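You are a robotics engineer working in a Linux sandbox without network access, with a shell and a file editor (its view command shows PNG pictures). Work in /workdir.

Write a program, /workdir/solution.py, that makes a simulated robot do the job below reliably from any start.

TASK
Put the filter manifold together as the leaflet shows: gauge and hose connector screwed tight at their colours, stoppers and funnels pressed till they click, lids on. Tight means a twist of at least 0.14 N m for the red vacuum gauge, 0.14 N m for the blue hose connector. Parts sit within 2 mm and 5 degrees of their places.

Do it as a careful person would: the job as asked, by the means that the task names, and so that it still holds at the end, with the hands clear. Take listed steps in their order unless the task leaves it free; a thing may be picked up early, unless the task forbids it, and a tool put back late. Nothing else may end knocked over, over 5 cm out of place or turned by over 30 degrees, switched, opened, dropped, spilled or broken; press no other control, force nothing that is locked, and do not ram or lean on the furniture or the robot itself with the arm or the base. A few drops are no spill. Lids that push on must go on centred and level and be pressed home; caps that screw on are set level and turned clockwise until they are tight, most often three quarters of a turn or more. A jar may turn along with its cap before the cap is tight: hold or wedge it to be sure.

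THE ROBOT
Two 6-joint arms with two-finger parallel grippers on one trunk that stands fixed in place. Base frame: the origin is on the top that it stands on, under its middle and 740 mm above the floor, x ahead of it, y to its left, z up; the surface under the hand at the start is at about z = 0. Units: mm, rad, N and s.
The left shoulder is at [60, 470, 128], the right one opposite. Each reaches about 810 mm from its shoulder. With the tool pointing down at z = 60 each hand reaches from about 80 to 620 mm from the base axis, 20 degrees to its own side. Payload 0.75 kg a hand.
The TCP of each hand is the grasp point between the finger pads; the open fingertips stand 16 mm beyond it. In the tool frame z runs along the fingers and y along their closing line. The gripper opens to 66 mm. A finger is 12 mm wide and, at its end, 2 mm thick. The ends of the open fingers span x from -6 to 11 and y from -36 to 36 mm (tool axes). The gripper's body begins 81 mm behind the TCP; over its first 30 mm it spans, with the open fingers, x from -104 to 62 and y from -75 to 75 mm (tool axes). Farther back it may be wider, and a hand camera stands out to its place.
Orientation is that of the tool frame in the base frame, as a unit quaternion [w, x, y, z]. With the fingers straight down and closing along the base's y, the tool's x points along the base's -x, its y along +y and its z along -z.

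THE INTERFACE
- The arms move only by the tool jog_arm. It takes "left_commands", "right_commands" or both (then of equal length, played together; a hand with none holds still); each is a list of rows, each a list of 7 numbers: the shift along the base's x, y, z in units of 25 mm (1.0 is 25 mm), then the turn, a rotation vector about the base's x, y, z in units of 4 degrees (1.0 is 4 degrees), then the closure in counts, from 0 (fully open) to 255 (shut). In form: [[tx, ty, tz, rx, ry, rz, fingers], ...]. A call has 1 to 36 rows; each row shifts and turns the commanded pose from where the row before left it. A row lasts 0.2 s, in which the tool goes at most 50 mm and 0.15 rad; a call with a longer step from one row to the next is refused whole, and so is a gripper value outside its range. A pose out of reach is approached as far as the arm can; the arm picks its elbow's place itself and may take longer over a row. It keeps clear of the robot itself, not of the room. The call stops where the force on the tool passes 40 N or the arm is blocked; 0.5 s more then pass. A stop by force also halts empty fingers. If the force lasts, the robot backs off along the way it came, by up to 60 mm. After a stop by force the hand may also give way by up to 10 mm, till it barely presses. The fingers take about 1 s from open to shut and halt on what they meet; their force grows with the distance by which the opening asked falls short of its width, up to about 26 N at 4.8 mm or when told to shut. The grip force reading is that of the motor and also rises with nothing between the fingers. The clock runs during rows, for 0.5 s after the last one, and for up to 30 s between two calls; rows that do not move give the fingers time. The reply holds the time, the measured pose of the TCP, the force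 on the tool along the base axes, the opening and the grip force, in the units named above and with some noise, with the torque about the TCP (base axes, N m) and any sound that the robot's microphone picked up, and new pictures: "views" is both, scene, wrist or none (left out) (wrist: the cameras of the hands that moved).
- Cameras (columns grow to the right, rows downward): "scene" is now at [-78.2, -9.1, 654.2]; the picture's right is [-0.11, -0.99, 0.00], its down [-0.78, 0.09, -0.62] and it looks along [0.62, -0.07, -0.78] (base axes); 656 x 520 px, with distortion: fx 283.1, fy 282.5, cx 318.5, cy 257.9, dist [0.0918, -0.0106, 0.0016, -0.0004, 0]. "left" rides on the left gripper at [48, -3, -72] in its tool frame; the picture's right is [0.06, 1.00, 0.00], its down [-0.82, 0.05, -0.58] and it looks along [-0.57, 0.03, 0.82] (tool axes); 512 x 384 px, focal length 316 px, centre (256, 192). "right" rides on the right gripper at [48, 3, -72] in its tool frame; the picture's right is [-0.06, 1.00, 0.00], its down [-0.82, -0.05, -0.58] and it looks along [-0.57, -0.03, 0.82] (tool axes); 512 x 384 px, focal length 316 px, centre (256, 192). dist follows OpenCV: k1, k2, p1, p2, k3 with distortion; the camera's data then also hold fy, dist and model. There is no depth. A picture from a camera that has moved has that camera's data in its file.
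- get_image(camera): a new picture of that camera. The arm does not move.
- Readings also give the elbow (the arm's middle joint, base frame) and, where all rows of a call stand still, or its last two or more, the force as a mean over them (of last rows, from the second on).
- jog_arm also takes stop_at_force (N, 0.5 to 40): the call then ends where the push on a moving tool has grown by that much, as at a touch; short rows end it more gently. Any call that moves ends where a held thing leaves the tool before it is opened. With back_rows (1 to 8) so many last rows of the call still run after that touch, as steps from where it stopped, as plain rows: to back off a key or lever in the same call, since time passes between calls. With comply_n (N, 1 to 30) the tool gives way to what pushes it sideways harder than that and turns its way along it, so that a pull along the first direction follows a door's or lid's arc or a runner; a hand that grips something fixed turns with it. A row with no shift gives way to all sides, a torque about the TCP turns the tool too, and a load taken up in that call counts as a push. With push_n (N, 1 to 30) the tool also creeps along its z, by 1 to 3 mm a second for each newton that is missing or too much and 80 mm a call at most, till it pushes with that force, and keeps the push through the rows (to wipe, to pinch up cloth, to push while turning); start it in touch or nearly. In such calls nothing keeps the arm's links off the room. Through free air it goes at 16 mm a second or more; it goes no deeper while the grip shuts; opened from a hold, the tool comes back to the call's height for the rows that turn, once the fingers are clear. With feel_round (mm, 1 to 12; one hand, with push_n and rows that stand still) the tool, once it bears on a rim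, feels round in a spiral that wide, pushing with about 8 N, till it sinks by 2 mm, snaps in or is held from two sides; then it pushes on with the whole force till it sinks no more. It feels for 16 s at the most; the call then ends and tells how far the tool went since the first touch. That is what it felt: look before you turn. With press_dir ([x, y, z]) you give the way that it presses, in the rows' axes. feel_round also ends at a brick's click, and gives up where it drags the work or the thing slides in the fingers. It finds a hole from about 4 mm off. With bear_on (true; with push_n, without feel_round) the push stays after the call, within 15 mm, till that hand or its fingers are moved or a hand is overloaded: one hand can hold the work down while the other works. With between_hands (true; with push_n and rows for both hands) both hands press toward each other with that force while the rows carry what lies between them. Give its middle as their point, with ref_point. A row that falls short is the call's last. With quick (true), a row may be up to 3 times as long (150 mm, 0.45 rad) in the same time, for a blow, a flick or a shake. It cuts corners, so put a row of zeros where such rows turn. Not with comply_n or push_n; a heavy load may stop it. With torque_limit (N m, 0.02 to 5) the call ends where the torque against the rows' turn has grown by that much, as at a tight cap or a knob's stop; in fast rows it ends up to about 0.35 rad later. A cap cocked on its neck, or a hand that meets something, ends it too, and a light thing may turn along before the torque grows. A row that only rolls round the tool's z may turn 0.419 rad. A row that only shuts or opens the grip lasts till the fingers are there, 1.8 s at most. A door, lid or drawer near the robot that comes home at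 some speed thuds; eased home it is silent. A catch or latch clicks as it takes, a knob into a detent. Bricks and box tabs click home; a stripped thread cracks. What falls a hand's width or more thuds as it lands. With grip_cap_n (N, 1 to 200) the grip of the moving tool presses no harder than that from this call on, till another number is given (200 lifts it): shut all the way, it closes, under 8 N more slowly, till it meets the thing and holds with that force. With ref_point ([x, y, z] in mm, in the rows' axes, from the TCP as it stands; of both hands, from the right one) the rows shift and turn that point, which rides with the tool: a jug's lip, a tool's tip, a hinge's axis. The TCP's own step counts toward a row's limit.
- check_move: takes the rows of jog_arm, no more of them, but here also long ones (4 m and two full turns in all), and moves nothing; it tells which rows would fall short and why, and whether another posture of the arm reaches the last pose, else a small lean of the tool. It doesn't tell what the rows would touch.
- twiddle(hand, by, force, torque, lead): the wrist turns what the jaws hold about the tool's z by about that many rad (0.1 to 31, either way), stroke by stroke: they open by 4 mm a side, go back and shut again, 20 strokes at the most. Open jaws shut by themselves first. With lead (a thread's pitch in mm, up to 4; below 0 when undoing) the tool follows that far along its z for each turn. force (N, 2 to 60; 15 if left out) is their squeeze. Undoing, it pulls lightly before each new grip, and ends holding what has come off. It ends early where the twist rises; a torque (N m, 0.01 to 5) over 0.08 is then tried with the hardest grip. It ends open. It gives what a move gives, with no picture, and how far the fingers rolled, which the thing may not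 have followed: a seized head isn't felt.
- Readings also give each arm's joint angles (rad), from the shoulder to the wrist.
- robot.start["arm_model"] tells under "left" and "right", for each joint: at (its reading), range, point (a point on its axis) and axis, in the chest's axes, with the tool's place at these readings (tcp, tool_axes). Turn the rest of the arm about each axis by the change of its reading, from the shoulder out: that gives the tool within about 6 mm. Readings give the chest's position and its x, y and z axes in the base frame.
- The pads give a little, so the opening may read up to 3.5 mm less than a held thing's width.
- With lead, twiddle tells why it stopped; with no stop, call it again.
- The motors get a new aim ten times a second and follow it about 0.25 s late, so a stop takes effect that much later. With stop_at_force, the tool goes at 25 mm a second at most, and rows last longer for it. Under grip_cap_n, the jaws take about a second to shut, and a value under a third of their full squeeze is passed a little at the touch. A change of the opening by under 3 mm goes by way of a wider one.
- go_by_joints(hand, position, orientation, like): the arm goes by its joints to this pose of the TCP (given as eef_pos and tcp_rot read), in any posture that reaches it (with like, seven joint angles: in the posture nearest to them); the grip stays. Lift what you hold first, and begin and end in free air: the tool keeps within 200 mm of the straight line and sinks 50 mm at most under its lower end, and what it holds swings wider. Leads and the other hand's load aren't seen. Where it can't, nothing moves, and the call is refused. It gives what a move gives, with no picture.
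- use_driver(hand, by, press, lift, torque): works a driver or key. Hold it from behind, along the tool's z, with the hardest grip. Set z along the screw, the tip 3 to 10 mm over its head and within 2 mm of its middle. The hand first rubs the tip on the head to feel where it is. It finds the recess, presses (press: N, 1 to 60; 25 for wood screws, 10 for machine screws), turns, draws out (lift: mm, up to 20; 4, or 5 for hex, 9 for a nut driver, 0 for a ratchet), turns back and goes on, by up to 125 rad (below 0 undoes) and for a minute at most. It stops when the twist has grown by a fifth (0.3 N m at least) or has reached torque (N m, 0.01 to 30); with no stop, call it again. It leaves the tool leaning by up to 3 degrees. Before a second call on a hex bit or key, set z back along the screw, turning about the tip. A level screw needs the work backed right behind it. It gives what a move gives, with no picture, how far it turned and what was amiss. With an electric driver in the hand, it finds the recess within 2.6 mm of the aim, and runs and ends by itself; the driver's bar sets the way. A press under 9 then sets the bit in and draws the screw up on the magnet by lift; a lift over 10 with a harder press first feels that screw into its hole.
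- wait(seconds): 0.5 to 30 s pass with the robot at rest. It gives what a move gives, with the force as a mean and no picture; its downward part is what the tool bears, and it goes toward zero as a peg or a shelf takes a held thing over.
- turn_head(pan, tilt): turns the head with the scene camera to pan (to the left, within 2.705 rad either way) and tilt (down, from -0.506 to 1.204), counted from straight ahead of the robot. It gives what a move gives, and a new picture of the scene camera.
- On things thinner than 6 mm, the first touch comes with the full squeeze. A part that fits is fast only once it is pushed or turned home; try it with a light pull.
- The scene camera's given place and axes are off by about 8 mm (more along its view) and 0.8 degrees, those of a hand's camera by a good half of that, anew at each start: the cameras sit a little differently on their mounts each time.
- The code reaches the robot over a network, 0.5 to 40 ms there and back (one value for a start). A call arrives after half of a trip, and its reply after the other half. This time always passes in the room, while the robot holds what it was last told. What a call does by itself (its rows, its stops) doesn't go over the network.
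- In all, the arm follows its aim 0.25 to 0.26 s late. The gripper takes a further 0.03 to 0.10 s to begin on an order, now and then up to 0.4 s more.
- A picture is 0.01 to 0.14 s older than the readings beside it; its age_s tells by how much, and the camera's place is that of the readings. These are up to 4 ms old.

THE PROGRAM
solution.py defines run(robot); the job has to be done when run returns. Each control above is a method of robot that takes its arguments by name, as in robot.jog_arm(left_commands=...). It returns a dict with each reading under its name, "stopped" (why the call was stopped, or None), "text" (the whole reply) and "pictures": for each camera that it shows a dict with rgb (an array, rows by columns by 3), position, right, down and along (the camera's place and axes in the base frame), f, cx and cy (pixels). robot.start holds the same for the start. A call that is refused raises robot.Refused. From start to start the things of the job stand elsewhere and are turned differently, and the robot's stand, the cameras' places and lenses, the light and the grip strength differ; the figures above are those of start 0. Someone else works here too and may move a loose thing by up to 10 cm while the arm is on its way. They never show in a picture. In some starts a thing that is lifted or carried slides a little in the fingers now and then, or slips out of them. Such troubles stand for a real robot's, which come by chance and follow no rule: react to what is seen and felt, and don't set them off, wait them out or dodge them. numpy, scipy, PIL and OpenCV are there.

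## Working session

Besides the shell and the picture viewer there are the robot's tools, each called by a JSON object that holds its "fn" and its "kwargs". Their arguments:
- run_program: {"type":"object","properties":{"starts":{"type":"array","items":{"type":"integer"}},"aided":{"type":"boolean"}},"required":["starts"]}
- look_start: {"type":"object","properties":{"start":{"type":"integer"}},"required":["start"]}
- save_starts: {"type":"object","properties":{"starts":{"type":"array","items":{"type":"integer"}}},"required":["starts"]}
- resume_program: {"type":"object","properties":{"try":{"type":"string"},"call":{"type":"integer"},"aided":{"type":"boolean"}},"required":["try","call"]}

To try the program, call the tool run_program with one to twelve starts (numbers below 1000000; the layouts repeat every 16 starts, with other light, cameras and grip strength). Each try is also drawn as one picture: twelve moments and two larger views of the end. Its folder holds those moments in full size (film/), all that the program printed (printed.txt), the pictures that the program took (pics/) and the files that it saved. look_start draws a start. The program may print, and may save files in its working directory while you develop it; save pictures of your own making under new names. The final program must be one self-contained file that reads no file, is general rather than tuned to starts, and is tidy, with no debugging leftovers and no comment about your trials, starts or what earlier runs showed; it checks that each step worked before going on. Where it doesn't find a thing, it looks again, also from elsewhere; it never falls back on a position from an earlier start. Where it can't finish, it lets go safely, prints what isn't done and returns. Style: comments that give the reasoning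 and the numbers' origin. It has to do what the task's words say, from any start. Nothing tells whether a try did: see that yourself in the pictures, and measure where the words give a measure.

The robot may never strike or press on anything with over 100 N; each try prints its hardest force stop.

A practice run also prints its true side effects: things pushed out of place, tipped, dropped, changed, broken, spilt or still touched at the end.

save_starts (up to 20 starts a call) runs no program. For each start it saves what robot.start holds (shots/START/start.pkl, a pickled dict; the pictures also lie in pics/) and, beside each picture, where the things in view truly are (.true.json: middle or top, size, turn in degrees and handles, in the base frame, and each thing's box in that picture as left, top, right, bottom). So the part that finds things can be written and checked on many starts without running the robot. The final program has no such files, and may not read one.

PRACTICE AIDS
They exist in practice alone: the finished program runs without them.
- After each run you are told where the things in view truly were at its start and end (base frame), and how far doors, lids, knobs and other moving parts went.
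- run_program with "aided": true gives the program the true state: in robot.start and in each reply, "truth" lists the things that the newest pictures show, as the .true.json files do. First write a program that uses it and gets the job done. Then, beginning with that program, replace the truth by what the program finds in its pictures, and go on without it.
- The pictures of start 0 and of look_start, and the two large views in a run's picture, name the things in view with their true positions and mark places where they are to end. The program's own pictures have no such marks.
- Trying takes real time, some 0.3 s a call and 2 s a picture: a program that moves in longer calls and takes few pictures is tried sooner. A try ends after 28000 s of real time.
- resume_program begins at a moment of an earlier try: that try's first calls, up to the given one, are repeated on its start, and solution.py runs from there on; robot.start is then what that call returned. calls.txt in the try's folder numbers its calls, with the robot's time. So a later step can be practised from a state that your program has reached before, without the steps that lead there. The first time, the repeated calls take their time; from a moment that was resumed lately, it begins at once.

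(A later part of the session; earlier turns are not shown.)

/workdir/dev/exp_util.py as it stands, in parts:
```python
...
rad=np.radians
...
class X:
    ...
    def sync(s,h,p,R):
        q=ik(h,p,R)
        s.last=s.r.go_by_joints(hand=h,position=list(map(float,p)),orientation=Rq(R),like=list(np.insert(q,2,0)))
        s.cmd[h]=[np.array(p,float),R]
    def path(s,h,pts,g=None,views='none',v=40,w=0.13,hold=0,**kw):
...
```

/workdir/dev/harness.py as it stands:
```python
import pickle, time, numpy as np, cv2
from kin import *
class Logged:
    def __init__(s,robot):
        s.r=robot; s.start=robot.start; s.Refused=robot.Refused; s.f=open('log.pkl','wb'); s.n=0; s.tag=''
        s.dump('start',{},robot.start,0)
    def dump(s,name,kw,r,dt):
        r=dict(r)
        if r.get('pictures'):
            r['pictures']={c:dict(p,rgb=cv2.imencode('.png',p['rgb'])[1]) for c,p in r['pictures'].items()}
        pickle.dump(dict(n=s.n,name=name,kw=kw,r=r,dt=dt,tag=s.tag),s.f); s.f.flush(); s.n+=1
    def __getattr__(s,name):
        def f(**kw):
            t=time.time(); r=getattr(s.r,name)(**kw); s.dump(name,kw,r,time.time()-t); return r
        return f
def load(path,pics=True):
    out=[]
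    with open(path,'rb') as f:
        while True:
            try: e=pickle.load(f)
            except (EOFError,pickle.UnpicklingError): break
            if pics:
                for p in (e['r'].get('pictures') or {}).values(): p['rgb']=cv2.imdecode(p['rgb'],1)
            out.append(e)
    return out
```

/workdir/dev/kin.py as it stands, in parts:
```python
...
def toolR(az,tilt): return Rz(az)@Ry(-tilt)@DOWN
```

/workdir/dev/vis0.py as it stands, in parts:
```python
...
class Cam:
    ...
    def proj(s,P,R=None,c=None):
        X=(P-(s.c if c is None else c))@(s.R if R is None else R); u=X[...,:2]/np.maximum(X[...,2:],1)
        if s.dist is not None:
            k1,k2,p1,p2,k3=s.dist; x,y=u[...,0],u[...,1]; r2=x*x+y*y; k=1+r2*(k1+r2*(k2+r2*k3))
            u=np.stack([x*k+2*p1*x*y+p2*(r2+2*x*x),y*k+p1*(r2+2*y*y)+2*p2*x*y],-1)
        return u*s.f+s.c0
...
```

```bash
cd /workdir; ls start0 start0/pics shots/0 shots/0/pics runs runs/*/ | head -150; cat dev/kfit.py dev/kcal.py dev/fit_parts.py dev/fit_parts2.py
```

```text
runs:
002_start1
003_start0
004_start0
004_start11
004_start2
004_start7
005_start1
005_start12
005_start4
005_start5
005_start8

runs/002_start1/:
pics

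runs/003_start0/:
calls.txt
film
film.png
pics
printed.txt
solution.py

runs/004_start0/:
calls.txt
film
film.png
log.pkl
pics
printed.txt
solution.py

runs/004_start11/:
calls.txt
film
film.png
log.pkl
pics
printed.txt
solution.py

runs/004_start2/:
calls.txt
film
film.png
log.pkl
pics
printed.txt
solution.py

runs/004_start7/:
calls.txt
film
film.png
log.pkl
pics
printed.txt
solution.py

runs/005_start1/:
calls.txt
film
film.png
log.pkl
pics
printed.txt
solution.py

runs/005_start12/:
calls.txt
film
film.png
log.pkl
pics
printed.txt
solution.py

runs/005_start4/:
calls.txt
film
film.png
log.pkl
pics
printed.txt
solution.py

runs/005_start5/:
calls.txt
film
film.png
log.pkl
pics
printed.txt
solution.py

runs/005_start8/:
calls.txt
film
film.png
log.pkl
pics
printed.txt
solution.py

shots/0:
pics
start.pkl

shots/0/pics:
000_left.json
000_left.png
000_left.true.json
000_right.json
000_right.png
000_right.true.json
000_scene.json
000_scene.png
000_scene.true.json

start0:
pics

start0/pics:
000_left.json
000_left.png
000_right.json
000_right.png
000_scene.json
000_scene.png
from kin import *
import pickle
from scipy.optimize import least_squares
names=['d0','d1','d2','d3','d4','d5','g1','g2','g3','g4','g5','cx','cy','cz','rx','ry','rz','bx','by','bz','brx','bry','tx','ty','tz']
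def grav(h,q):
    p,R,ax,pt=fk(h,q,True); tau=np.zeros(6)
    for m,c,k in((.8,(pt[1]+pt[2])/2,2),(.9,(pt[2]+pt[3])/2,3),(.9,pt[3]+R[:,2]*80,5)):
        tau[:k]+=(np.cross(c-pt[:k],[0,0,-9.81e-3*m])*ax[:k]).sum(1)
    return tau
def camera(o,x):
    h,q=o['h'],o['q']; g=o['g']; p0,R0=o['fk']
    p,R=fk(h,q+x[:6]*.01+np.r_[0,x[6:11]]*g*.01); D=R@R0.T; B=exp([x[20]*.01,x[21]*.01,0])
    c=p+D@(o['c0']-p0)+R@x[11:14]; Rc=R@exp(x[14:17]*.01)@R0.T@o['R0']
    return B@Rc,B@(c-SH[h])+SH[h]+x[17:20]
def fit(O,sig):
    free=np.nonzero(sig)[0]
    def full(y): x=np.zeros(len(sig)); x[free]=y[3:]; return x
    def res(y,rep=False):
        x=full(y); r=[]; W=Rz(y[2]*.01); rp=[]
        for o in O:
            R,c=camera(o,x); Rm=W@o['R']; cm=W@(o['c']-o['man'])+o['man']+[y[0],y[1],0]; piv=cm+Rm[:,2]*200
            D=R@Rm.T; dp=c+D@(piv-cm)-piv; r+=[dp/.7,log(D)*100/.6]; rp.append(np.r_[Rm.T@dp,np.degrees(log(D))])
        if rep: return np.array(rp)
        return np.concatenate(r+[y[:3]/[.3,.3,.5],y[3:]/sig[free]])
    s=least_squares(res,np.zeros(3+len(free)),loss='soft_l1'); return full(s.x),res(s.x,True)
if __name__=='__main__':
  for label,sig in(('offs+cam',[5]*6+[0]*5+[4]*3+[.8]*3+[0]*8),('+grav',[5]*6+[1]*5+[4]*3+[.8]*3+[0]*8),('+base',[5]*6+[1]*5+[4]*3+[.8]*3+[10]*3+[2]*2+[0]*3)):
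    print(label)
    for run in('005_start12','005_start5','005_start8'):
      A=pickle.load(open(f'/workdir/tmp/kcal_{run}.pkl','rb'))
      for h in('right','left'):
        O=[o for o in A if o['h']==h and o['qual']>.62]
        for o in O: o['g']=grav(h,o['q']); o['fk']=fk(h,o['q'])
        x,r=fit(O,np.array(sig,float)); print(run[4:],h[0],len(O),'rms',np.sqrt(np.median(r**2,0)*2.2).round(1),' '.join(f'{n}={v:.1f}' for n,v,s in zip(names,x,sig) if s))
from fit_man import *
import sys
par=pickle.load(open('/workdir/tmp/kerr.pkl','rb'))[0]; prims=make(par); out=[]
run=sys.argv[1]
L=load(f'/workdir/runs/{run}/log.pkl'); m=[t for t in L[0]['r']['truth'] if t['name']=='steel manifold'][0]
for h in('right','left'):
    D=np.eye(3); dp=np.zeros(3); hist=[]
    for e in L:
        if e['tag']!='cal' or h not in (e['r'].get('pictures') or {}): continue
        v=View(e,Rz(np.radians(m['yaw'])),[*m['centre'][:2],0],f"{run[9:]}:{e['n']}")
        x0=np.median(hist,0) if hist else np.zeros(6)
        try:
            v.x=x0.copy(); multistart(v,prims,R=45,k=2,rot=3,x0=x0)
            if v.q<.62: multistart(v,prims,R=60,k=10,rot=5,seed=2,x0=x0)
        except Exception as ex: print('fail',ex); continue
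        if v.q>.62: hist.append(v.x)
        R,c=v.pose(); R=v.Rw@R; c=v.Rw@c+v.pw; r=e['r']
        J=np.array([(v.res(v.x+np.eye(6)[k]*.01)-v.res())/.01 for k in range(6)]).T
        out.append(dict(name=v.name,h=h,q=q6(r,h),R=R,c=c,R0=v.cam.R,c0=v.cam.c,p=np.array(r[h+'_eef_pos']),Rt=qR(r[h+'_tcp_rot']),qual=v.q,P=v.P@v.Rw.T+v.pw,n=v.n,t=v.t,w=v.ww,f=v.cam.f,cc=v.cam.c0,man=np.array(m['centre'])))
print(run,[round(o['qual'],2) for o in out])
pickle.dump(out,open(f'/workdir/tmp/kcal_{run}.pkl','wb'))
from ba import *
import sys, pickle
def V_(run,ns,p,a=(0,0,1)):
    L=load(f'/workdir/runs/{run}/log.pkl'); return [View(L[n],frame(a),p,f'{run[9:]}:{n}') for n in ns]
S={}
S['base']=(dict(sr=4.8,sl=22,kr=10.2,kz=25,cz=36,R=26,H=50.5,ri=23,rd=46,g=46),lambda p:[Lathe([(0,0,0,0),(p['sr']-1,0,0,0),(p['sr'],1,.5,1),(p['sr'],p['sl'],0,0),(p['kr'],p['sl'],1,1),(p['kr'],p['kz'],0,1),(p['R'],p['cz'],1,1),(p['R'],p['g'],0,1),(p['R'],p['H'],1,0),(p['ri'],p['H'],1,0),(p['ri']-.5,p['rd'],1,0),(0,p['rd'],0,0)])],('R','H','g'),
   lambda:V_('004_start0',[4,5,6,7],[196,26,0])+V_('004_start11',[22,23],[395,51,0])+V_('004_start0',[14,15,16],np.array([519,387,16])-25*np.array([0,-.866,.5]),[0,-.866,.5]))
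S['stopper']=(dict(R=18,H=25,z1=14,pr=14.7,z2=3,br=12.5,hc=7.2,hr=5,hz=22.5),lambda p:[Lathe([(0,0,0,0),(p['br'],0,.5,1),(p['pr'],p['z2'],.5,1),(p['pr'],p['z1'],0,0),(p['R'],p['z1'],1,1),(p['R'],p['H'],1,0),(p['hc'],p['H'],1,0),(p['hr'],p['hz'],1,0),(p['hr'],1,0,0),(0,1,0,0)])],('R','H'),
   lambda:V_('004_start0',[8,9,10],[144,130,0])+V_('004_start11',[19,20,21],[201,149,6]))
S['frit']=(dict(R=22,H=9,z0=.5,z1=8.3,rt=21.3),lambda p:[Lathe([(0,0,0,0),(p['R']-.5,0,0,0),(p['R'],p['z0'],1,1),(p['R'],p['z1'],1,0),(p['rt'],p['H'],1,0),(0,p['H'],0,0)])],('R','H'),lambda:V_('004_start0',[11,12,13],[367,147,12]))
S['lid']=(dict(R=30,z0=6,z1=8,kr=8,kz=10,H=25,k1=23.5,kt=6.5),lambda p:[Lathe([(0,0,0,0),(24,0,0,0),(24,p['z0'],0,0),(p['R'],p['z0'],1,0),(p['R'],p['z1'],1,0),(p['kr'],p['kz'],1,1),(p['kr'],p['k1'],1,0),(p['kt'],p['H'],1,0),(0,p['H'],0,0)])],('R','H'),lambda:V_('004_start0',[32,33,34],[406,-399,6])+V_('004_start0',[24,25],[367,-307,6])+V_('004_start2',[10],[317,-257,6]))
S['funnel']=(dict(R=30,z1=12,r1=27,r2=28,H=78,ri=26,z2=15),lambda p:[Lathe([(26.5,0,0,0),(p['R'],0,1,1),(p['R'],p['z1'],0,1),(p['r1'],p['z2'],0,1),(p['r2'],p['H'],1,0),(p['ri'],p['H'],1,0),(25,14,0,0),(26.5,0,0,0)])],('R','H'),lambda:V_('005_start12',[8,9,10,11,12],[469,-191,0])+V_('004_start2',[4],[386,-148,0])+V_('004_start2',[5,6,7],[434,-174,0]))
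if __name__=='__main__':
  ims=[]
  for name in sys.argv[1:]:
    par,make,fix,vs=S[name]; V=vs()
    for v in V: multistart(v,make(par),R=45,k=6)
    for k in range(3):
        bundle([v for v in V if v.q>.3],make,par,[k for k in par if k not in fix],Rs=(4,3,2,2),psig=2)
        for v in V: multistart(v,make(par),R=45,k=3,seed=k,x0=np.zeros(6))
    print(name,[round(v.q,2) for v in V]); 
    ims+=[v.draw(make(par),2.4,(380,340)) for v in (V[:3] if name in('frit',) else [V[i] for i in {'base':(0,2,3,6),'stopper':(1,2,5),'lid':(0,2),'funnel':(1,2,3)}[name]])]
  sheet(ims,5)
from fit_parts import *
S['base']=(dict(sr=4.9,sl=23,kr=10.2,kz=26.5,cz=38.5,R=26,H=50.5,ri=23.3,rd=47,r2=22.5,R2=25.5),lambda p:[Lathe([(0,0,0,0),(p['sr']-1,0,0,0),(p['sr'],1,.5,1),(p['sr'],p['sl'],0,0),(p['kr'],p['sl'],1,1),(p['kr'],p['kz'],0,1),(p['R2'],p['cz'],1,1),(p['R2'],46,0,0),(p['R'],46.5,0,1),(p['R'],p['H'],1,0),(p['ri'],p['H'],1,0),(p['r2'],p['rd'],1,0),(0,p['rd'],0,0)])],('R','H'),
   lambda:V_('004_start0',[4,5,6,7],[196,26,0])+V_('004_start11',[22,23],[395,51,0])+V_('004_start0',[14,15,16],np.array([519,387,16])-25*np.array([.866,.03,.5]),[.866,.03,.5]))
S['gauge']=(dict(tr=4.5,tl=10,hr=8.5,z1=22,R=20,H=42,c=1.2,dr=18),lambda p:[Lathe([(0,0,0,0),(p['tr']-1,0,0,0),(p['tr'],1,.5,1),(p['tr'],p['tl'],0,0),(p['hr'],p['tl'],.5,.5),(p['hr'],p['z1'],0,0),(p['R']-p['c'],p['z1'],0,0),(p['R'],p['z1']+p['c'],1,1),(p['R'],p['H']-p['c'],1,0),(p['R']-p['c'],p['H'],0,0),(p['dr'],p['H'],1,0),(0,p['H'],0,0)])],('H',),
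   lambda:V_('004_start7',[4,5,6,7,8],np.array([217,-238,21])-21*np.array([-1,-.02,0]),[-1,-.02,0])+V_('005_start12',[4,5,6],[128,-268,0]))
def rect(v,H,k=9,W=34):
    R,c=v.pose(); d=unit(np.r_[c[:2],0]); t=np.cross([0,0,1],d); r=np.arange(-W*k,W*k)/k; z=(H+6)-np.arange((H+12)*k)/k
    P=r[None,:,None]*t+z[:,None,None]*np.array([0,0,1]); uv=v.cam.proj(P,R,c).astype(np.float32); im=cv2.remap(v.cam.rgb[...,::-1].copy(),uv[...,0],uv[...,1],cv2.INTER_CUBIC)
    ov=im.copy()
    for a in range(-30,31,5): cv2.line(ov,((a+W)*k,0),((a+W)*k,2000),(0,0,255) if a%10==0 else (255,255,0))
    for a in range(0,H+6,5): cv2.line(ov,(0,(H+6-a)*k),(2000,(H+6-a)*k),(0,0,255) if a%10==0 else (255,255,0)); cv2.putText(im,str(a),(0,(H+6-a)*k),0,.4,(0,0,0))
    print(v.name,'elev',np.degrees(np.arctan2(c[2]-H/2,np.hypot(*c[:2]))).round(),'dist',np.linalg.norm(c).round())
    return cv2.addWeighted(im,.75,ov,.25,0)
if __name__=='__main__':
  ims=[]
  for name,idx in(('base',(6,7)),('gauge',(3,))):
    par,make,fix,vs=S[name]; V=vs()
    for v in V: multistart(v,make(par),R=45,k=6)
    for k in range(2):
        bundle([v for v in V if v.q>.4],make,par,[k for k in par if k not in fix],Rs=(4,3,2,2),psig=1)
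        for v in V: multistart(v,make(par),R=45,k=4,seed=k,x0=np.zeros(6))
    print(name,[round(v.q,2) for v in V]); ims+=[rect(V[i],52) for i in idx]
  sheet(ims,3)
```

View /workdir/start0/pics/000_scene.png

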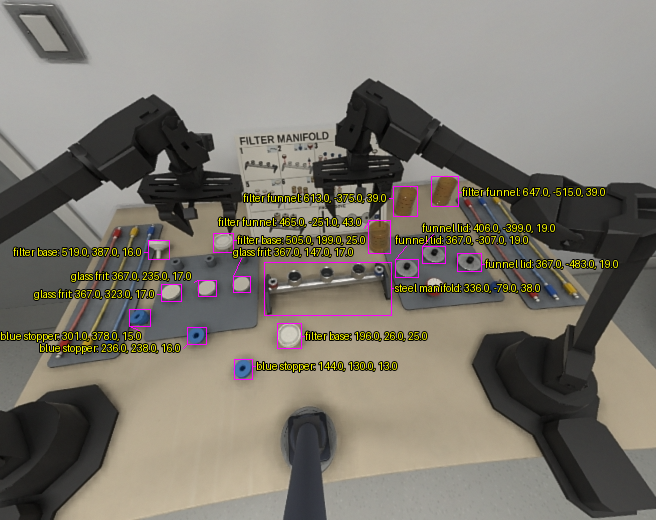

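```bash
cd /workdir; python - <<'E'
import cv2, numpy as np
ims=[]
for s in range(16):
    im=cv2.imread(f'shots/{s}/pics/000_scene.png')[150:430,40:620]
    cv2.putText(im,str(s),(3,18),0,.6,(0,0,255),2); ims.append(im)
cv2.imwrite('tmp/a.png',np.vstack([np.hstack(ims[i:i+3]) for i in range(0,15,3)]))
import json
for s in range(16):
    T=json.load(open(f'shots/{s}/pics/000_scene.true.json'))
    T=T if isinstance(T,list) else T.get('things',T)
    print(s,' | '.join(f"{t['name'].split()[-1][:4]} {t['centre'][0]:.0f},{t['centre'][1]:.0f},{t['centre'][2]:.0f}"+(f" t{t['tilt']:.0f}" if t.get('tilt') else '') for t in sorted(T,key=lambda t:t['name'])))
E
```

```text
0 stop 301,378,15 t15 | stop 236,238,16 t20 | stop 144,130,13 | base 519,387,16 t60 | base 505,199,25 | base 196,26,25 | funn 465,-251,43 t10 | funn 613,-375,39 | funn 647,-515,39 | lid 367,-307,19 | lid 406,-399,19 | lid 367,-483,19 | frit 367,323,17 | frit 367,235,17 | frit 367,147,17 | mani 336,-79,38
1 stop 233,253,15 t16 | stop 183,166,13 | stop 187,68,13 | base 624,207,25 | base 611,327,25 | base 335,-1,25 | funn 455,-307,45 | funn 517,-405,42 t7 | funn 628,-430,39 | lid 367,-307,19 | lid 367,-395,19 | lid 355,-556,16 t9 | frit 367,323,17 | frit 367,235,17 | frit 367,147,17 | mani 303,-147,38
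2 stop 186,383,16 t18 | stop 117,254,13 | stop 227,222,19 | base 419,336,31 | base 526,252,25 | base 373,96,25 | funn 386,-148,39 | funn 458,-342,43 t9 | funn 405,-433,45 | lid 317,-257,19 | lid 317,-345,19 | lid 320,-462,19 | frit 319,373,17 | frit 316,286,17 | frit 314,198,17 | mani 267,-24,38
3 stop 313,293,19 | stop 282,235,19 | stop 147,155,13 | base 446,378,25 | base 577,222,25 | base 239,371,25 | funn 448,-187,39 | funn 485,-396,45 | funn 442,-519,45 | lid 367,-307,19 | lid 367,-395,19 | lid 347,-487,19 | frit 367,323,17 | frit 367,235,17 | frit 367,147,17 | mani 330,-80,38
4 stop 202,351,13 | stop 292,206,19 | stop 167,100,13 | base 465,386,25 | base 595,244,25 | base 348,58,25 | funn 455,-307,45 | funn 517,-399,43 t7 | funn 497,-529,42 t7 | lid 367,-307,19 | lid 367,-395,19 | lid 389,-479,19 | frit 367,323,17 | frit 367,235,17 | frit 367,147,17 | mani 329,-116,38
5 stop 206,398,19 | stop 258,263,19 | stop 96,145,13 | base 580,339,25 | base 118,285,25 | base 369,282,22 t60 | funn 403,-230,45 | funn 405,-345,45 | funn 434,-487,42 t7 | lid 317,-257,19 | lid 297,-354,19 | lid 317,-433,19 | frit 317,373,17 | frit 310,286,17 | frit 317,197,17 | mani 277,-27,38
6 stop 270,342,19 | stop 272,209,19 | stop 181,78,13 | base 196,293,25 | base 493,335,31 | base 500,416,31 | funn 624,-304,39 | funn 455,-345,45 | funn 631,-412,39 | lid 367,-257,19 | lid 367,-345,19 | lid 388,-474,19 | frit 375,374,17 | frit 378,286,17 | frit 381,198,17 | mani 336,-68,38
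7 stop 199,404,13 | stop 166,274,13 | stop 258,222,19 | base 620,266,25 | base 465,412,31 | base 292,370,31 | funn 449,-217,45 | funn 512,-346,43 t8 | funn 475,-475,43 t10 | lid 367,-257,19 | lid 367,-345,19 | lid 367,-433,19 | frit 367,373,17 | frit 367,285,17 | frit 367,197,17 | mani 336,-61,38
8 stop 232,346,15 t16 | stop 250,261,19 | stop 194,93,13 | base 429,406,31 | base 441,-82,25 | base 443,234,31 | funn 465,-189,42 t7 | funn 591,-342,39 | funn 487,-483,42 t7 | lid 367,-257,19 | lid 367,-345,19 | lid 367,-433,19 | frit 367,373,17 | frit 367,285,17 | frit 367,197,17 | mani 330,-30,38
9 stop 176,332,13 | stop 259,175,19 | stop 149,70,13 | base 460,39,25 | base 482,293,31 | base 374,-39,25 | funn 455,-307,45 | funn 560,-454,39 | funn 466,-523,45 | lid 367,-307,19 | lid 367,-395,19 | lid 367,-483,19 | frit 367,323,17 | frit 367,235,17 | frit 367,147,17 | mani 340,-172,38
10 stop 258,287,19 | stop 252,193,19 | stop 170,147,13 | base 606,224,25 | base 459,21,25 | base 132,271,25 | funn 470,-241,42 t7 | funn 455,-395,45 | funn 620,-417,39 | lid 367,-307,19 | lid 367,-395,19 | lid 367,-483,19 | frit 367,323,17 | frit 367,235,17 | frit 367,147,17 | mani 330,-80,38
11 stop 258,338,19 | stop 227,274,19 | stop 201,149,19 | base 424,304,31 | base 511,260,25 | base 395,51,25 | funn 417,-253,44 t10 | funn 405,-395,45 | funn 406,-498,45 | lid 317,-307,19 | lid 317,-395,19 | lid 311,-519,19 | frit 317,323,17 | frit 317,235,17 | frit 317,147,17 | mani 284,-82,38
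12 stop 248,380,13 | stop 134,197,13 | stop 198,211,13 | base 538,317,25 | base 263,168,31 | base 458,112,31 | funn 469,-191,39 | funn 455,-395,45 | funn 455,-483,45 | lid 393,-308,19 | lid 367,-395,19 | lid 367,-493,19 | frit 367,323,17 | frit 367,235,17 | frit 367,147,17 | mani 323,-79,38
13 stop 198,348,13 | stop 253,248,19 | stop 193,145,13 | base 437,355,31 | base 602,209,25 | base 370,55,25 | funn 455,-307,45 | funn 455,-395,45 | funn 420,-482,45 | lid 367,-307,19 | lid 367,-395,19 | lid 321,-519,19 | frit 367,323,17 | frit 367,235,17 | frit 367,147,17 | mani 330,-115,38
14 stop 236,400,19 | stop 171,264,15 t73 | stop 90,184,13 | base 423,119,25 | base 429,211,31 | base 156,77,25 | funn 413,-152,39 | funn 431,-341,45 | funn 421,-480,44 t10 | lid 317,-257,19 | lid 317,-345,19 | lid 316,-467,19 | frit 317,373,17 | frit 317,285,17 | frit 317,197,17 | mani 286,-32,38
15 stop 232,373,19 | stop 246,192,19 | stop 113,116,13 | base 414,402,31 | base 105,245,25 | base 165,32,25 | funn 421,-132,39 | funn 443,-346,45 | funn 551,-445,39 | lid 317,-257,19 | lid 317,-345,19 | lid 317,-433,19 | frit 317,373,17 | frit 317,285,17 | frit 317,197,17 | mani 290,-24,38
```

View /workdir/tmp/a.png

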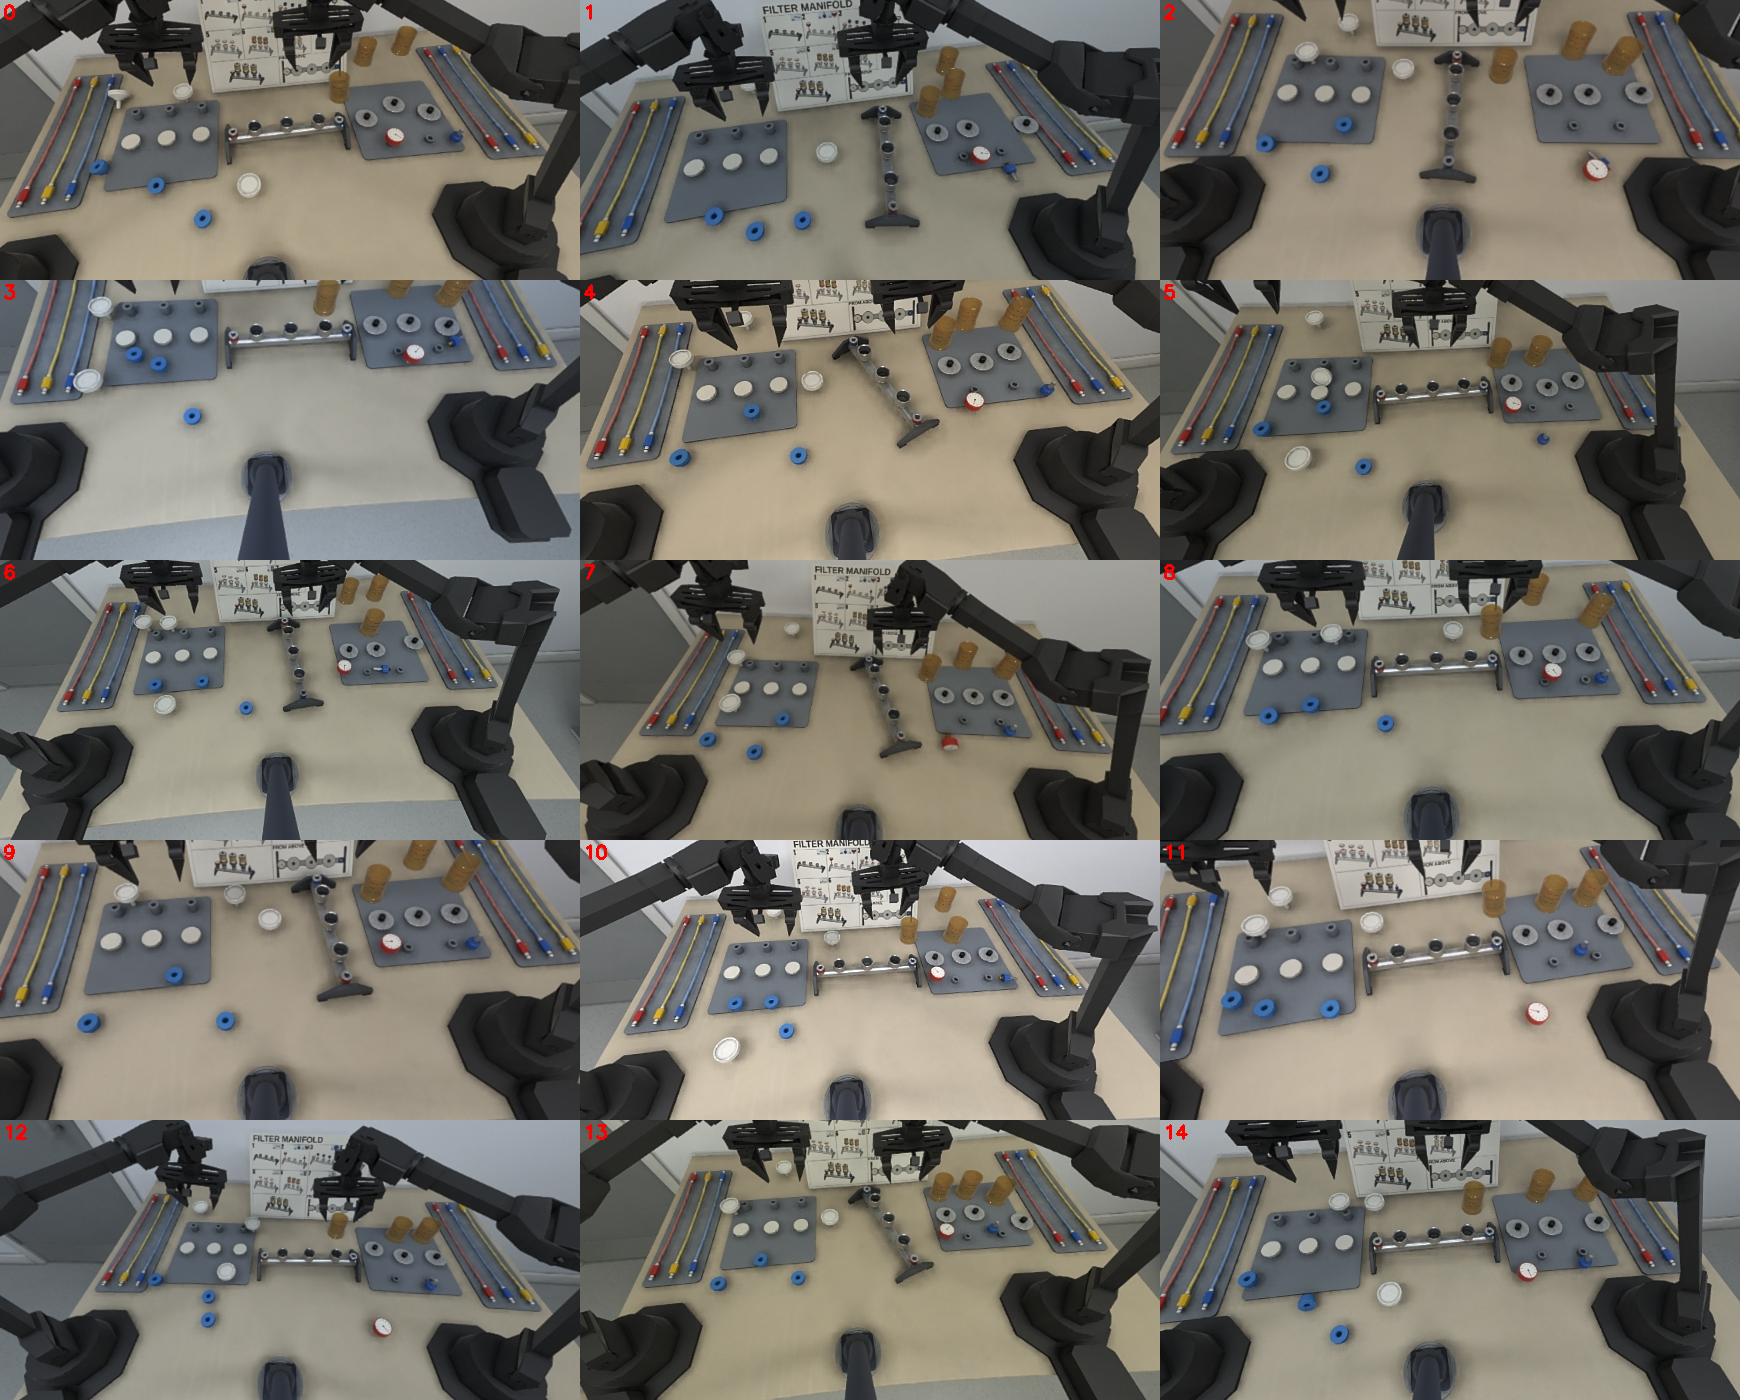

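```bash
cd /workdir; cat > solution.py <<'E'
import sys; sys.path.insert(0,'/workdir/dev')
from exp_util import *
def run(robot):
    x=X(robot)
    x.sync('left',[200,120,120],toolR(-1.2,-0.2)); x.sync('right',[200,-200,120],toolR(1.2,-0.2))
    for g in(0,40,80,120,160,200,230,255):
        r=x.r.jog_arm(left_commands=[[0]*6+[g]]*4,right_commands=[[0]*6+[g]]*4,views='wrist'); print(g,r['left_width'],r['right_width'],r['left_grasp_force'])
    x.r.jog_arm(left_commands=[[0]*7]*4,right_commands=[[0]*7]*4)
    # each hand seen by the other
    x.sync('right',[330,-330,200],toolR(0.5,0))
    x.sync('left',[300,20,200],toolR(0,0))
    for p,R in(([300,-230,215],toolR(np.pi/2,rad(55))),([310,-200,130],toolR(np.pi/2,rad(60)))):
        x.sync('right',p,R); x.r.get_image(camera='right')
    x.sync('left',[300,20,200],toolR(-np.pi/2,0)); x.r.get_image(camera='right')
    x.g['left']=255; x.path('left',[],hold=5); x.r.get_image(camera='right')
    x.sync('left',[300,20,200],toolR(0,0)); x.r.get_image(camera='right')
    x.r.turn_head(pan=0,tilt=1.0)
E
```

```text
(no output)
```

{"fn": "run_program", "kwargs": {"starts": [12,8], "aided": true}}

```text
start 12: the program ran to its end; ended at 31 s after 24 calls; force stops 0; side effects: none; picture: runs/006_start12/film.png
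truly, at the start (base frame, mm): steel manifold middle [323.0, -79.0, 38.0], turned -88.0 degrees; filter base middle [538.0, 317.0, 25.0], turned -123.0 degrees; glass frit middle [367.0, 323.0, 17.0], turned -90.0 degrees; funnel lid middle [393.0, -308.0, 19.0], turned 145.0 degrees; filter base middle [263.0, 168.0, 31.0], turned 20.0 degrees; glass frit middle [367.0, 235.0, 17.0], turned -90.0 degrees; funnel lid middle [367.0, -395.0, 19.0], turned -90.0 degrees; filter base middle [458.0, 112.0, 31.0], turned 164.0 degrees; glass frit middle [367.0, 147.0, 17.0], turned -90.0 degrees; funnel lid middle [367.0, -493.0, 19.0], turned -21.0 degrees; blue stopper middle [248.0, 380.0, 13.0], turned -143.0 degrees; filter funnel middle [469.0, -191.0, 39.0], turned 2.0 degrees; blue stopper middle [134.0, 197.0, 13.0], turned -51.0 degrees; filter funnel middle [455.0, -395.0, 45.0], turned -90.0 degrees; blue stopper middle [198.0, 211.0, 13.0], turned 96.0 degrees; filter funnel middle [455.0, -483.0, 45.0], turned -90.0 degrees
truly, at the end (base frame, mm): steel manifold middle [323.0, -79.0, 38.0], turned -88.0 degrees; filter base middle [538.0, 317.0, 25.0], turned -123.0 degrees; glass frit middle [367.0, 323.0, 17.0], turned -90.0 degrees; funnel lid middle [393.0, -308.0, 19.0], turned 145.0 degrees; filter base middle [263.0, 168.0, 31.0], turned 20.0 degrees; glass frit middle [367.0, 235.0, 17.0], turned -90.0 degrees; funnel lid middle [367.0, -395.0, 19.0], turned -90.0 degrees; filter base middle [458.0, 112.0, 31.0], turned 164.0 degrees; glass frit middle [367.0, 147.0, 17.0], turned -90.0 degrees; funnel lid middle [367.0, -493.0, 19.0], turned -21.0 degrees; blue stopper middle [248.0, 380.0, 13.0], turned -143.0 degrees; filter funnel middle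 [469.0, -191.0, 39.0], turned 2.0 degrees; blue stopper middle [134.0, 197.0, 13.0], turned -51.0 degrees; filter funnel middle [455.0, -395.0, 45.0], turned -90.0 degrees; blue stopper middle [198.0, 211.0, 13.0], turned 96.0 degrees; filter funnel middle [455.0, -483.0, 45.0], turned -90.0 degrees
0 65.9 66.1 0.1
40 56.0 56.2 0.1
80 44.9 44.9 0.0
120 34.7 35.1 0.1
160 24.8 25.2 0.0
200 14.1 14.1 0.0
230 6.0 5.9 0.1
255 0.0 0.0 25.7

start 8: the program ran to its end; ended at 31 s after 24 calls; force stops 0; side effects: none; picture: runs/006_start8/film.png
truly, at the start (base frame, mm): steel manifold middle [330.0, -30.0, 38.0], turned -90.0 degrees; filter base middle [429.0, 406.0, 31.0], turned -179.0 degrees; glass frit middle [367.0, 373.0, 17.0], turned -90.0 degrees; funnel lid middle [367.0, -257.0, 19.0], turned -90.0 degrees; filter base middle [441.0, -82.0, 25.0], turned 15.0 degrees; glass frit middle [367.0, 285.0, 17.0], turned -90.0 degrees; funnel lid middle [367.0, -345.0, 19.0], turned -90.0 degrees; filter base middle [443.0, 234.0, 31.0], turned -171.0 degrees; glass frit middle [367.0, 197.0, 17.0], turned -90.0 degrees; funnel lid middle [367.0, -433.0, 19.0], turned -90.0 degrees; blue stopper middle [232.0, 346.0, 15.0], turned -83.0 degrees; filter funnel middle [465.0, -189.0, 42.0], turned -41.0 degrees; blue stopper middle [250.0, 261.0, 19.0], turned 118.0 degrees; filter funnel middle [591.0, -342.0, 39.0], turned 152.0 degrees; blue stopper middle [194.0, 93.0, 13.0], turned -138.0 degrees; filter funnel middle [487.0, -483.0, 42.0], turned 82.0 degrees
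truly, at the end (base frame, mm): steel manifold middle [330.0, -30.0, 38.0], turned -90.0 degrees; filter base middle [429.0, 406.0, 31.0], turned -179.0 degrees; glass frit middle [367.0, 373.0, 17.0], turned -90.0 degrees; funnel lid middle [367.0, -257.0, 19.0], turned -90.0 degrees; filter base middle [441.0, -82.0, 25.0], turned 15.0 degrees; glass frit middle [367.0, 285.0, 17.0], turned -90.0 degrees; filter base middle [443.0, 234.0, 31.0], turned -171.0 degrees; glass frit middle [367.0, 197.0, 17.0], turned -90.0 degrees; funnel lid middle [367.0, -433.0, 19.0], turned -90.0 degrees; blue stopper middle [232.0, 346.0, 15.0], turned -83.0 degrees; filter funnel middle [465.0, -189.0, 42.0], turned -41.0 degrees; blue stopper middle [250.0, 261.0, 19.0], turned 118.0 degrees; filter funnel middle [591.0, -342.0, 39.0], turned 152.0 degrees; blue stopper middle [194.0, 93.0, 13.0], turned -138.0 degrees; filter funnel middle [487.0, -483.0, 42.0], turned 82.0 degrees; red vacuum gauge middle [295.0, -310.0, 27.0], turned -118.0 degrees
0 66.3 65.9 0.0
40 55.9 55.9 0.0
80 44.9 45.0 0.0
120 34.9 35.1 0.1
160 25.2 24.7 0.1
200 14.0 14.1 0.1
230 6.3 5.9 0.0
255 0.0 0.1 26.3
```

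```bash
cd /workdir; cat runs/006_start12/calls.txt | cut -c1-60 | tail -14; python dev/show.py tmp/a.png 3 1.1 - 006_start12:3,5,7,10:right 006_start12:15,17,19,21,23
```

```text
11 17.4 s jog_arm
12 18.8 s go_by_joints
13 20.5 s go_by_joints
14 22.4 s go_by_joints
15 22.4 s get_image
16 23.5 s go_by_joints
17 23.5 s get_image
18 25.4 s go_by_joints
19 25.4 s get_image
20 27.8 s jog_arm
21 27.8 s get_image
22 29.7 s go_by_joints
23 29.7 s get_image
24 30.8 s turn_head
```

View /workdir/tmp/a.png

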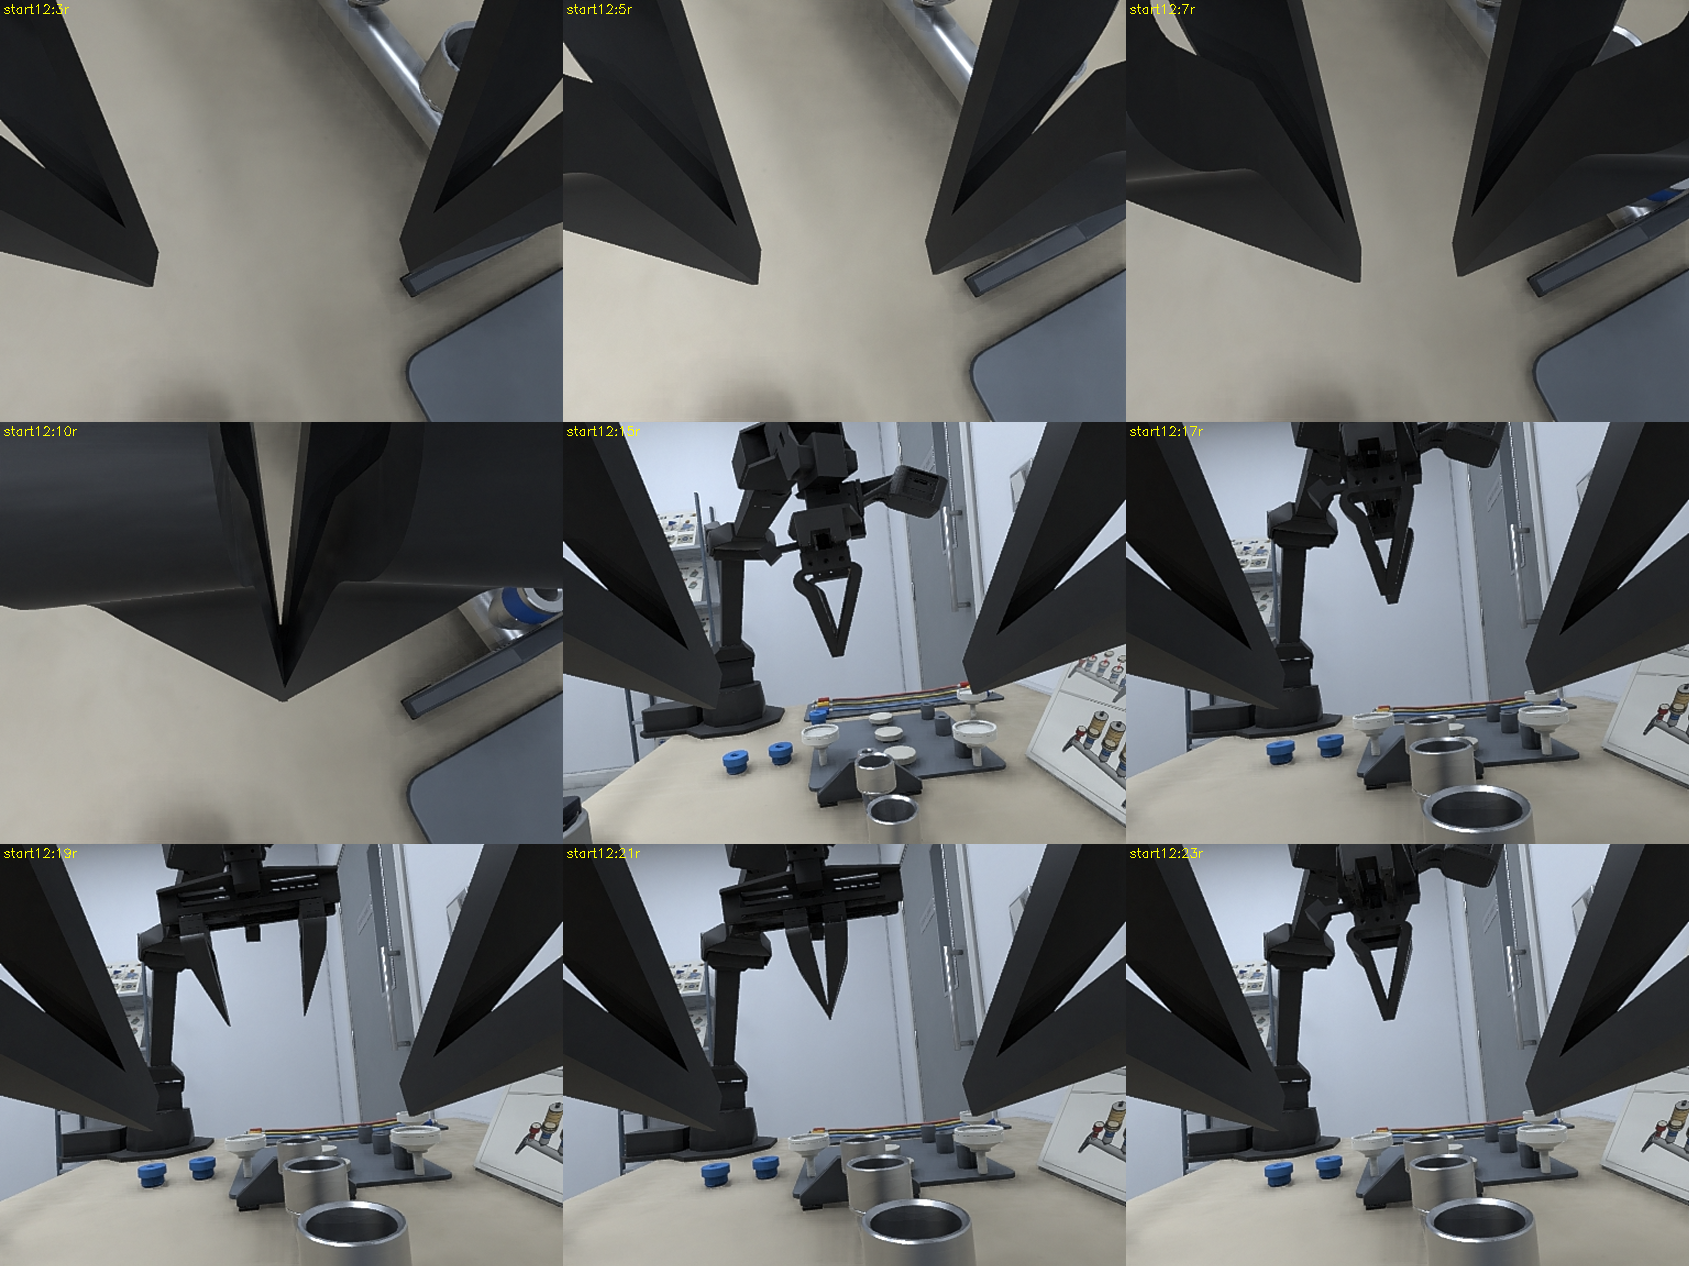

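```bash
cd /workdir/dev; cat > hand_meas.py <<'E'
from ba import *
ims=[]
for run,n,ax in(('006_start12',15,0),('006_start8',15,0),('006_start12',19,1),('006_start12',21,1)):
    L=load(f'/workdir/runs/{run}/log.pkl'); r=L[n]['r']; cam=Cam(r['pictures']['right'])
    rr=L[n-1]['r']; p=np.array(rr['left_eef_pos']); R=qR(rr['left_tcp_rot']); k=2.6
    a=np.arange(-140*k,110*k)/k if ax==0 else np.arange(-110*k,110*k)/k; z=np.arange(-220*k,60*k)/k
    P=p+a[None,:,None]*R[:,ax]+z[:,None,None]*R[:,2]+(0 if ax else 0)*R[:,1]
    uv=cam.proj(P).astype(np.float32); im=cv2.remap(cam.rgb[...,::-1].copy(),uv[...,0],uv[...,1],cv2.INTER_CUBIC)
    im=(255*(im/255.)**.6).astype(np.uint8); ov=im.copy()
    for t in range(-140,111,20): x=int((t-a[0])*k); cv2.line(ov,(x,0),(x,2000),(0,0,255) if t==0 else (255,255,0)); cv2.putText(im,str(t),(x,720),0,.35,(0,0,255))
    for t in range(-220,61,20): y=int((t-z[0])*k); cv2.line(ov,(0,y),(2000,y),(0,0,255) if t==0 else (255,255,0)); cv2.putText(im,str(t),(0,y),0,.35,(0,0,255))
    ims.append(cv2.addWeighted(im,.8,ov,.2,0)); print((cam.c-p)@R)
cv2.imwrite('/workdir/tmp/a.png',np.hstack([ims[0],ims[1],ims[2]]))
E
python hand_meas.py
```

```text
[  -0.94 -333.97  -23.05]
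[   0.42 -336.28  -23.07]
[-305.28    5.74   64.27]
[-306.34    7.46   64.27]
```

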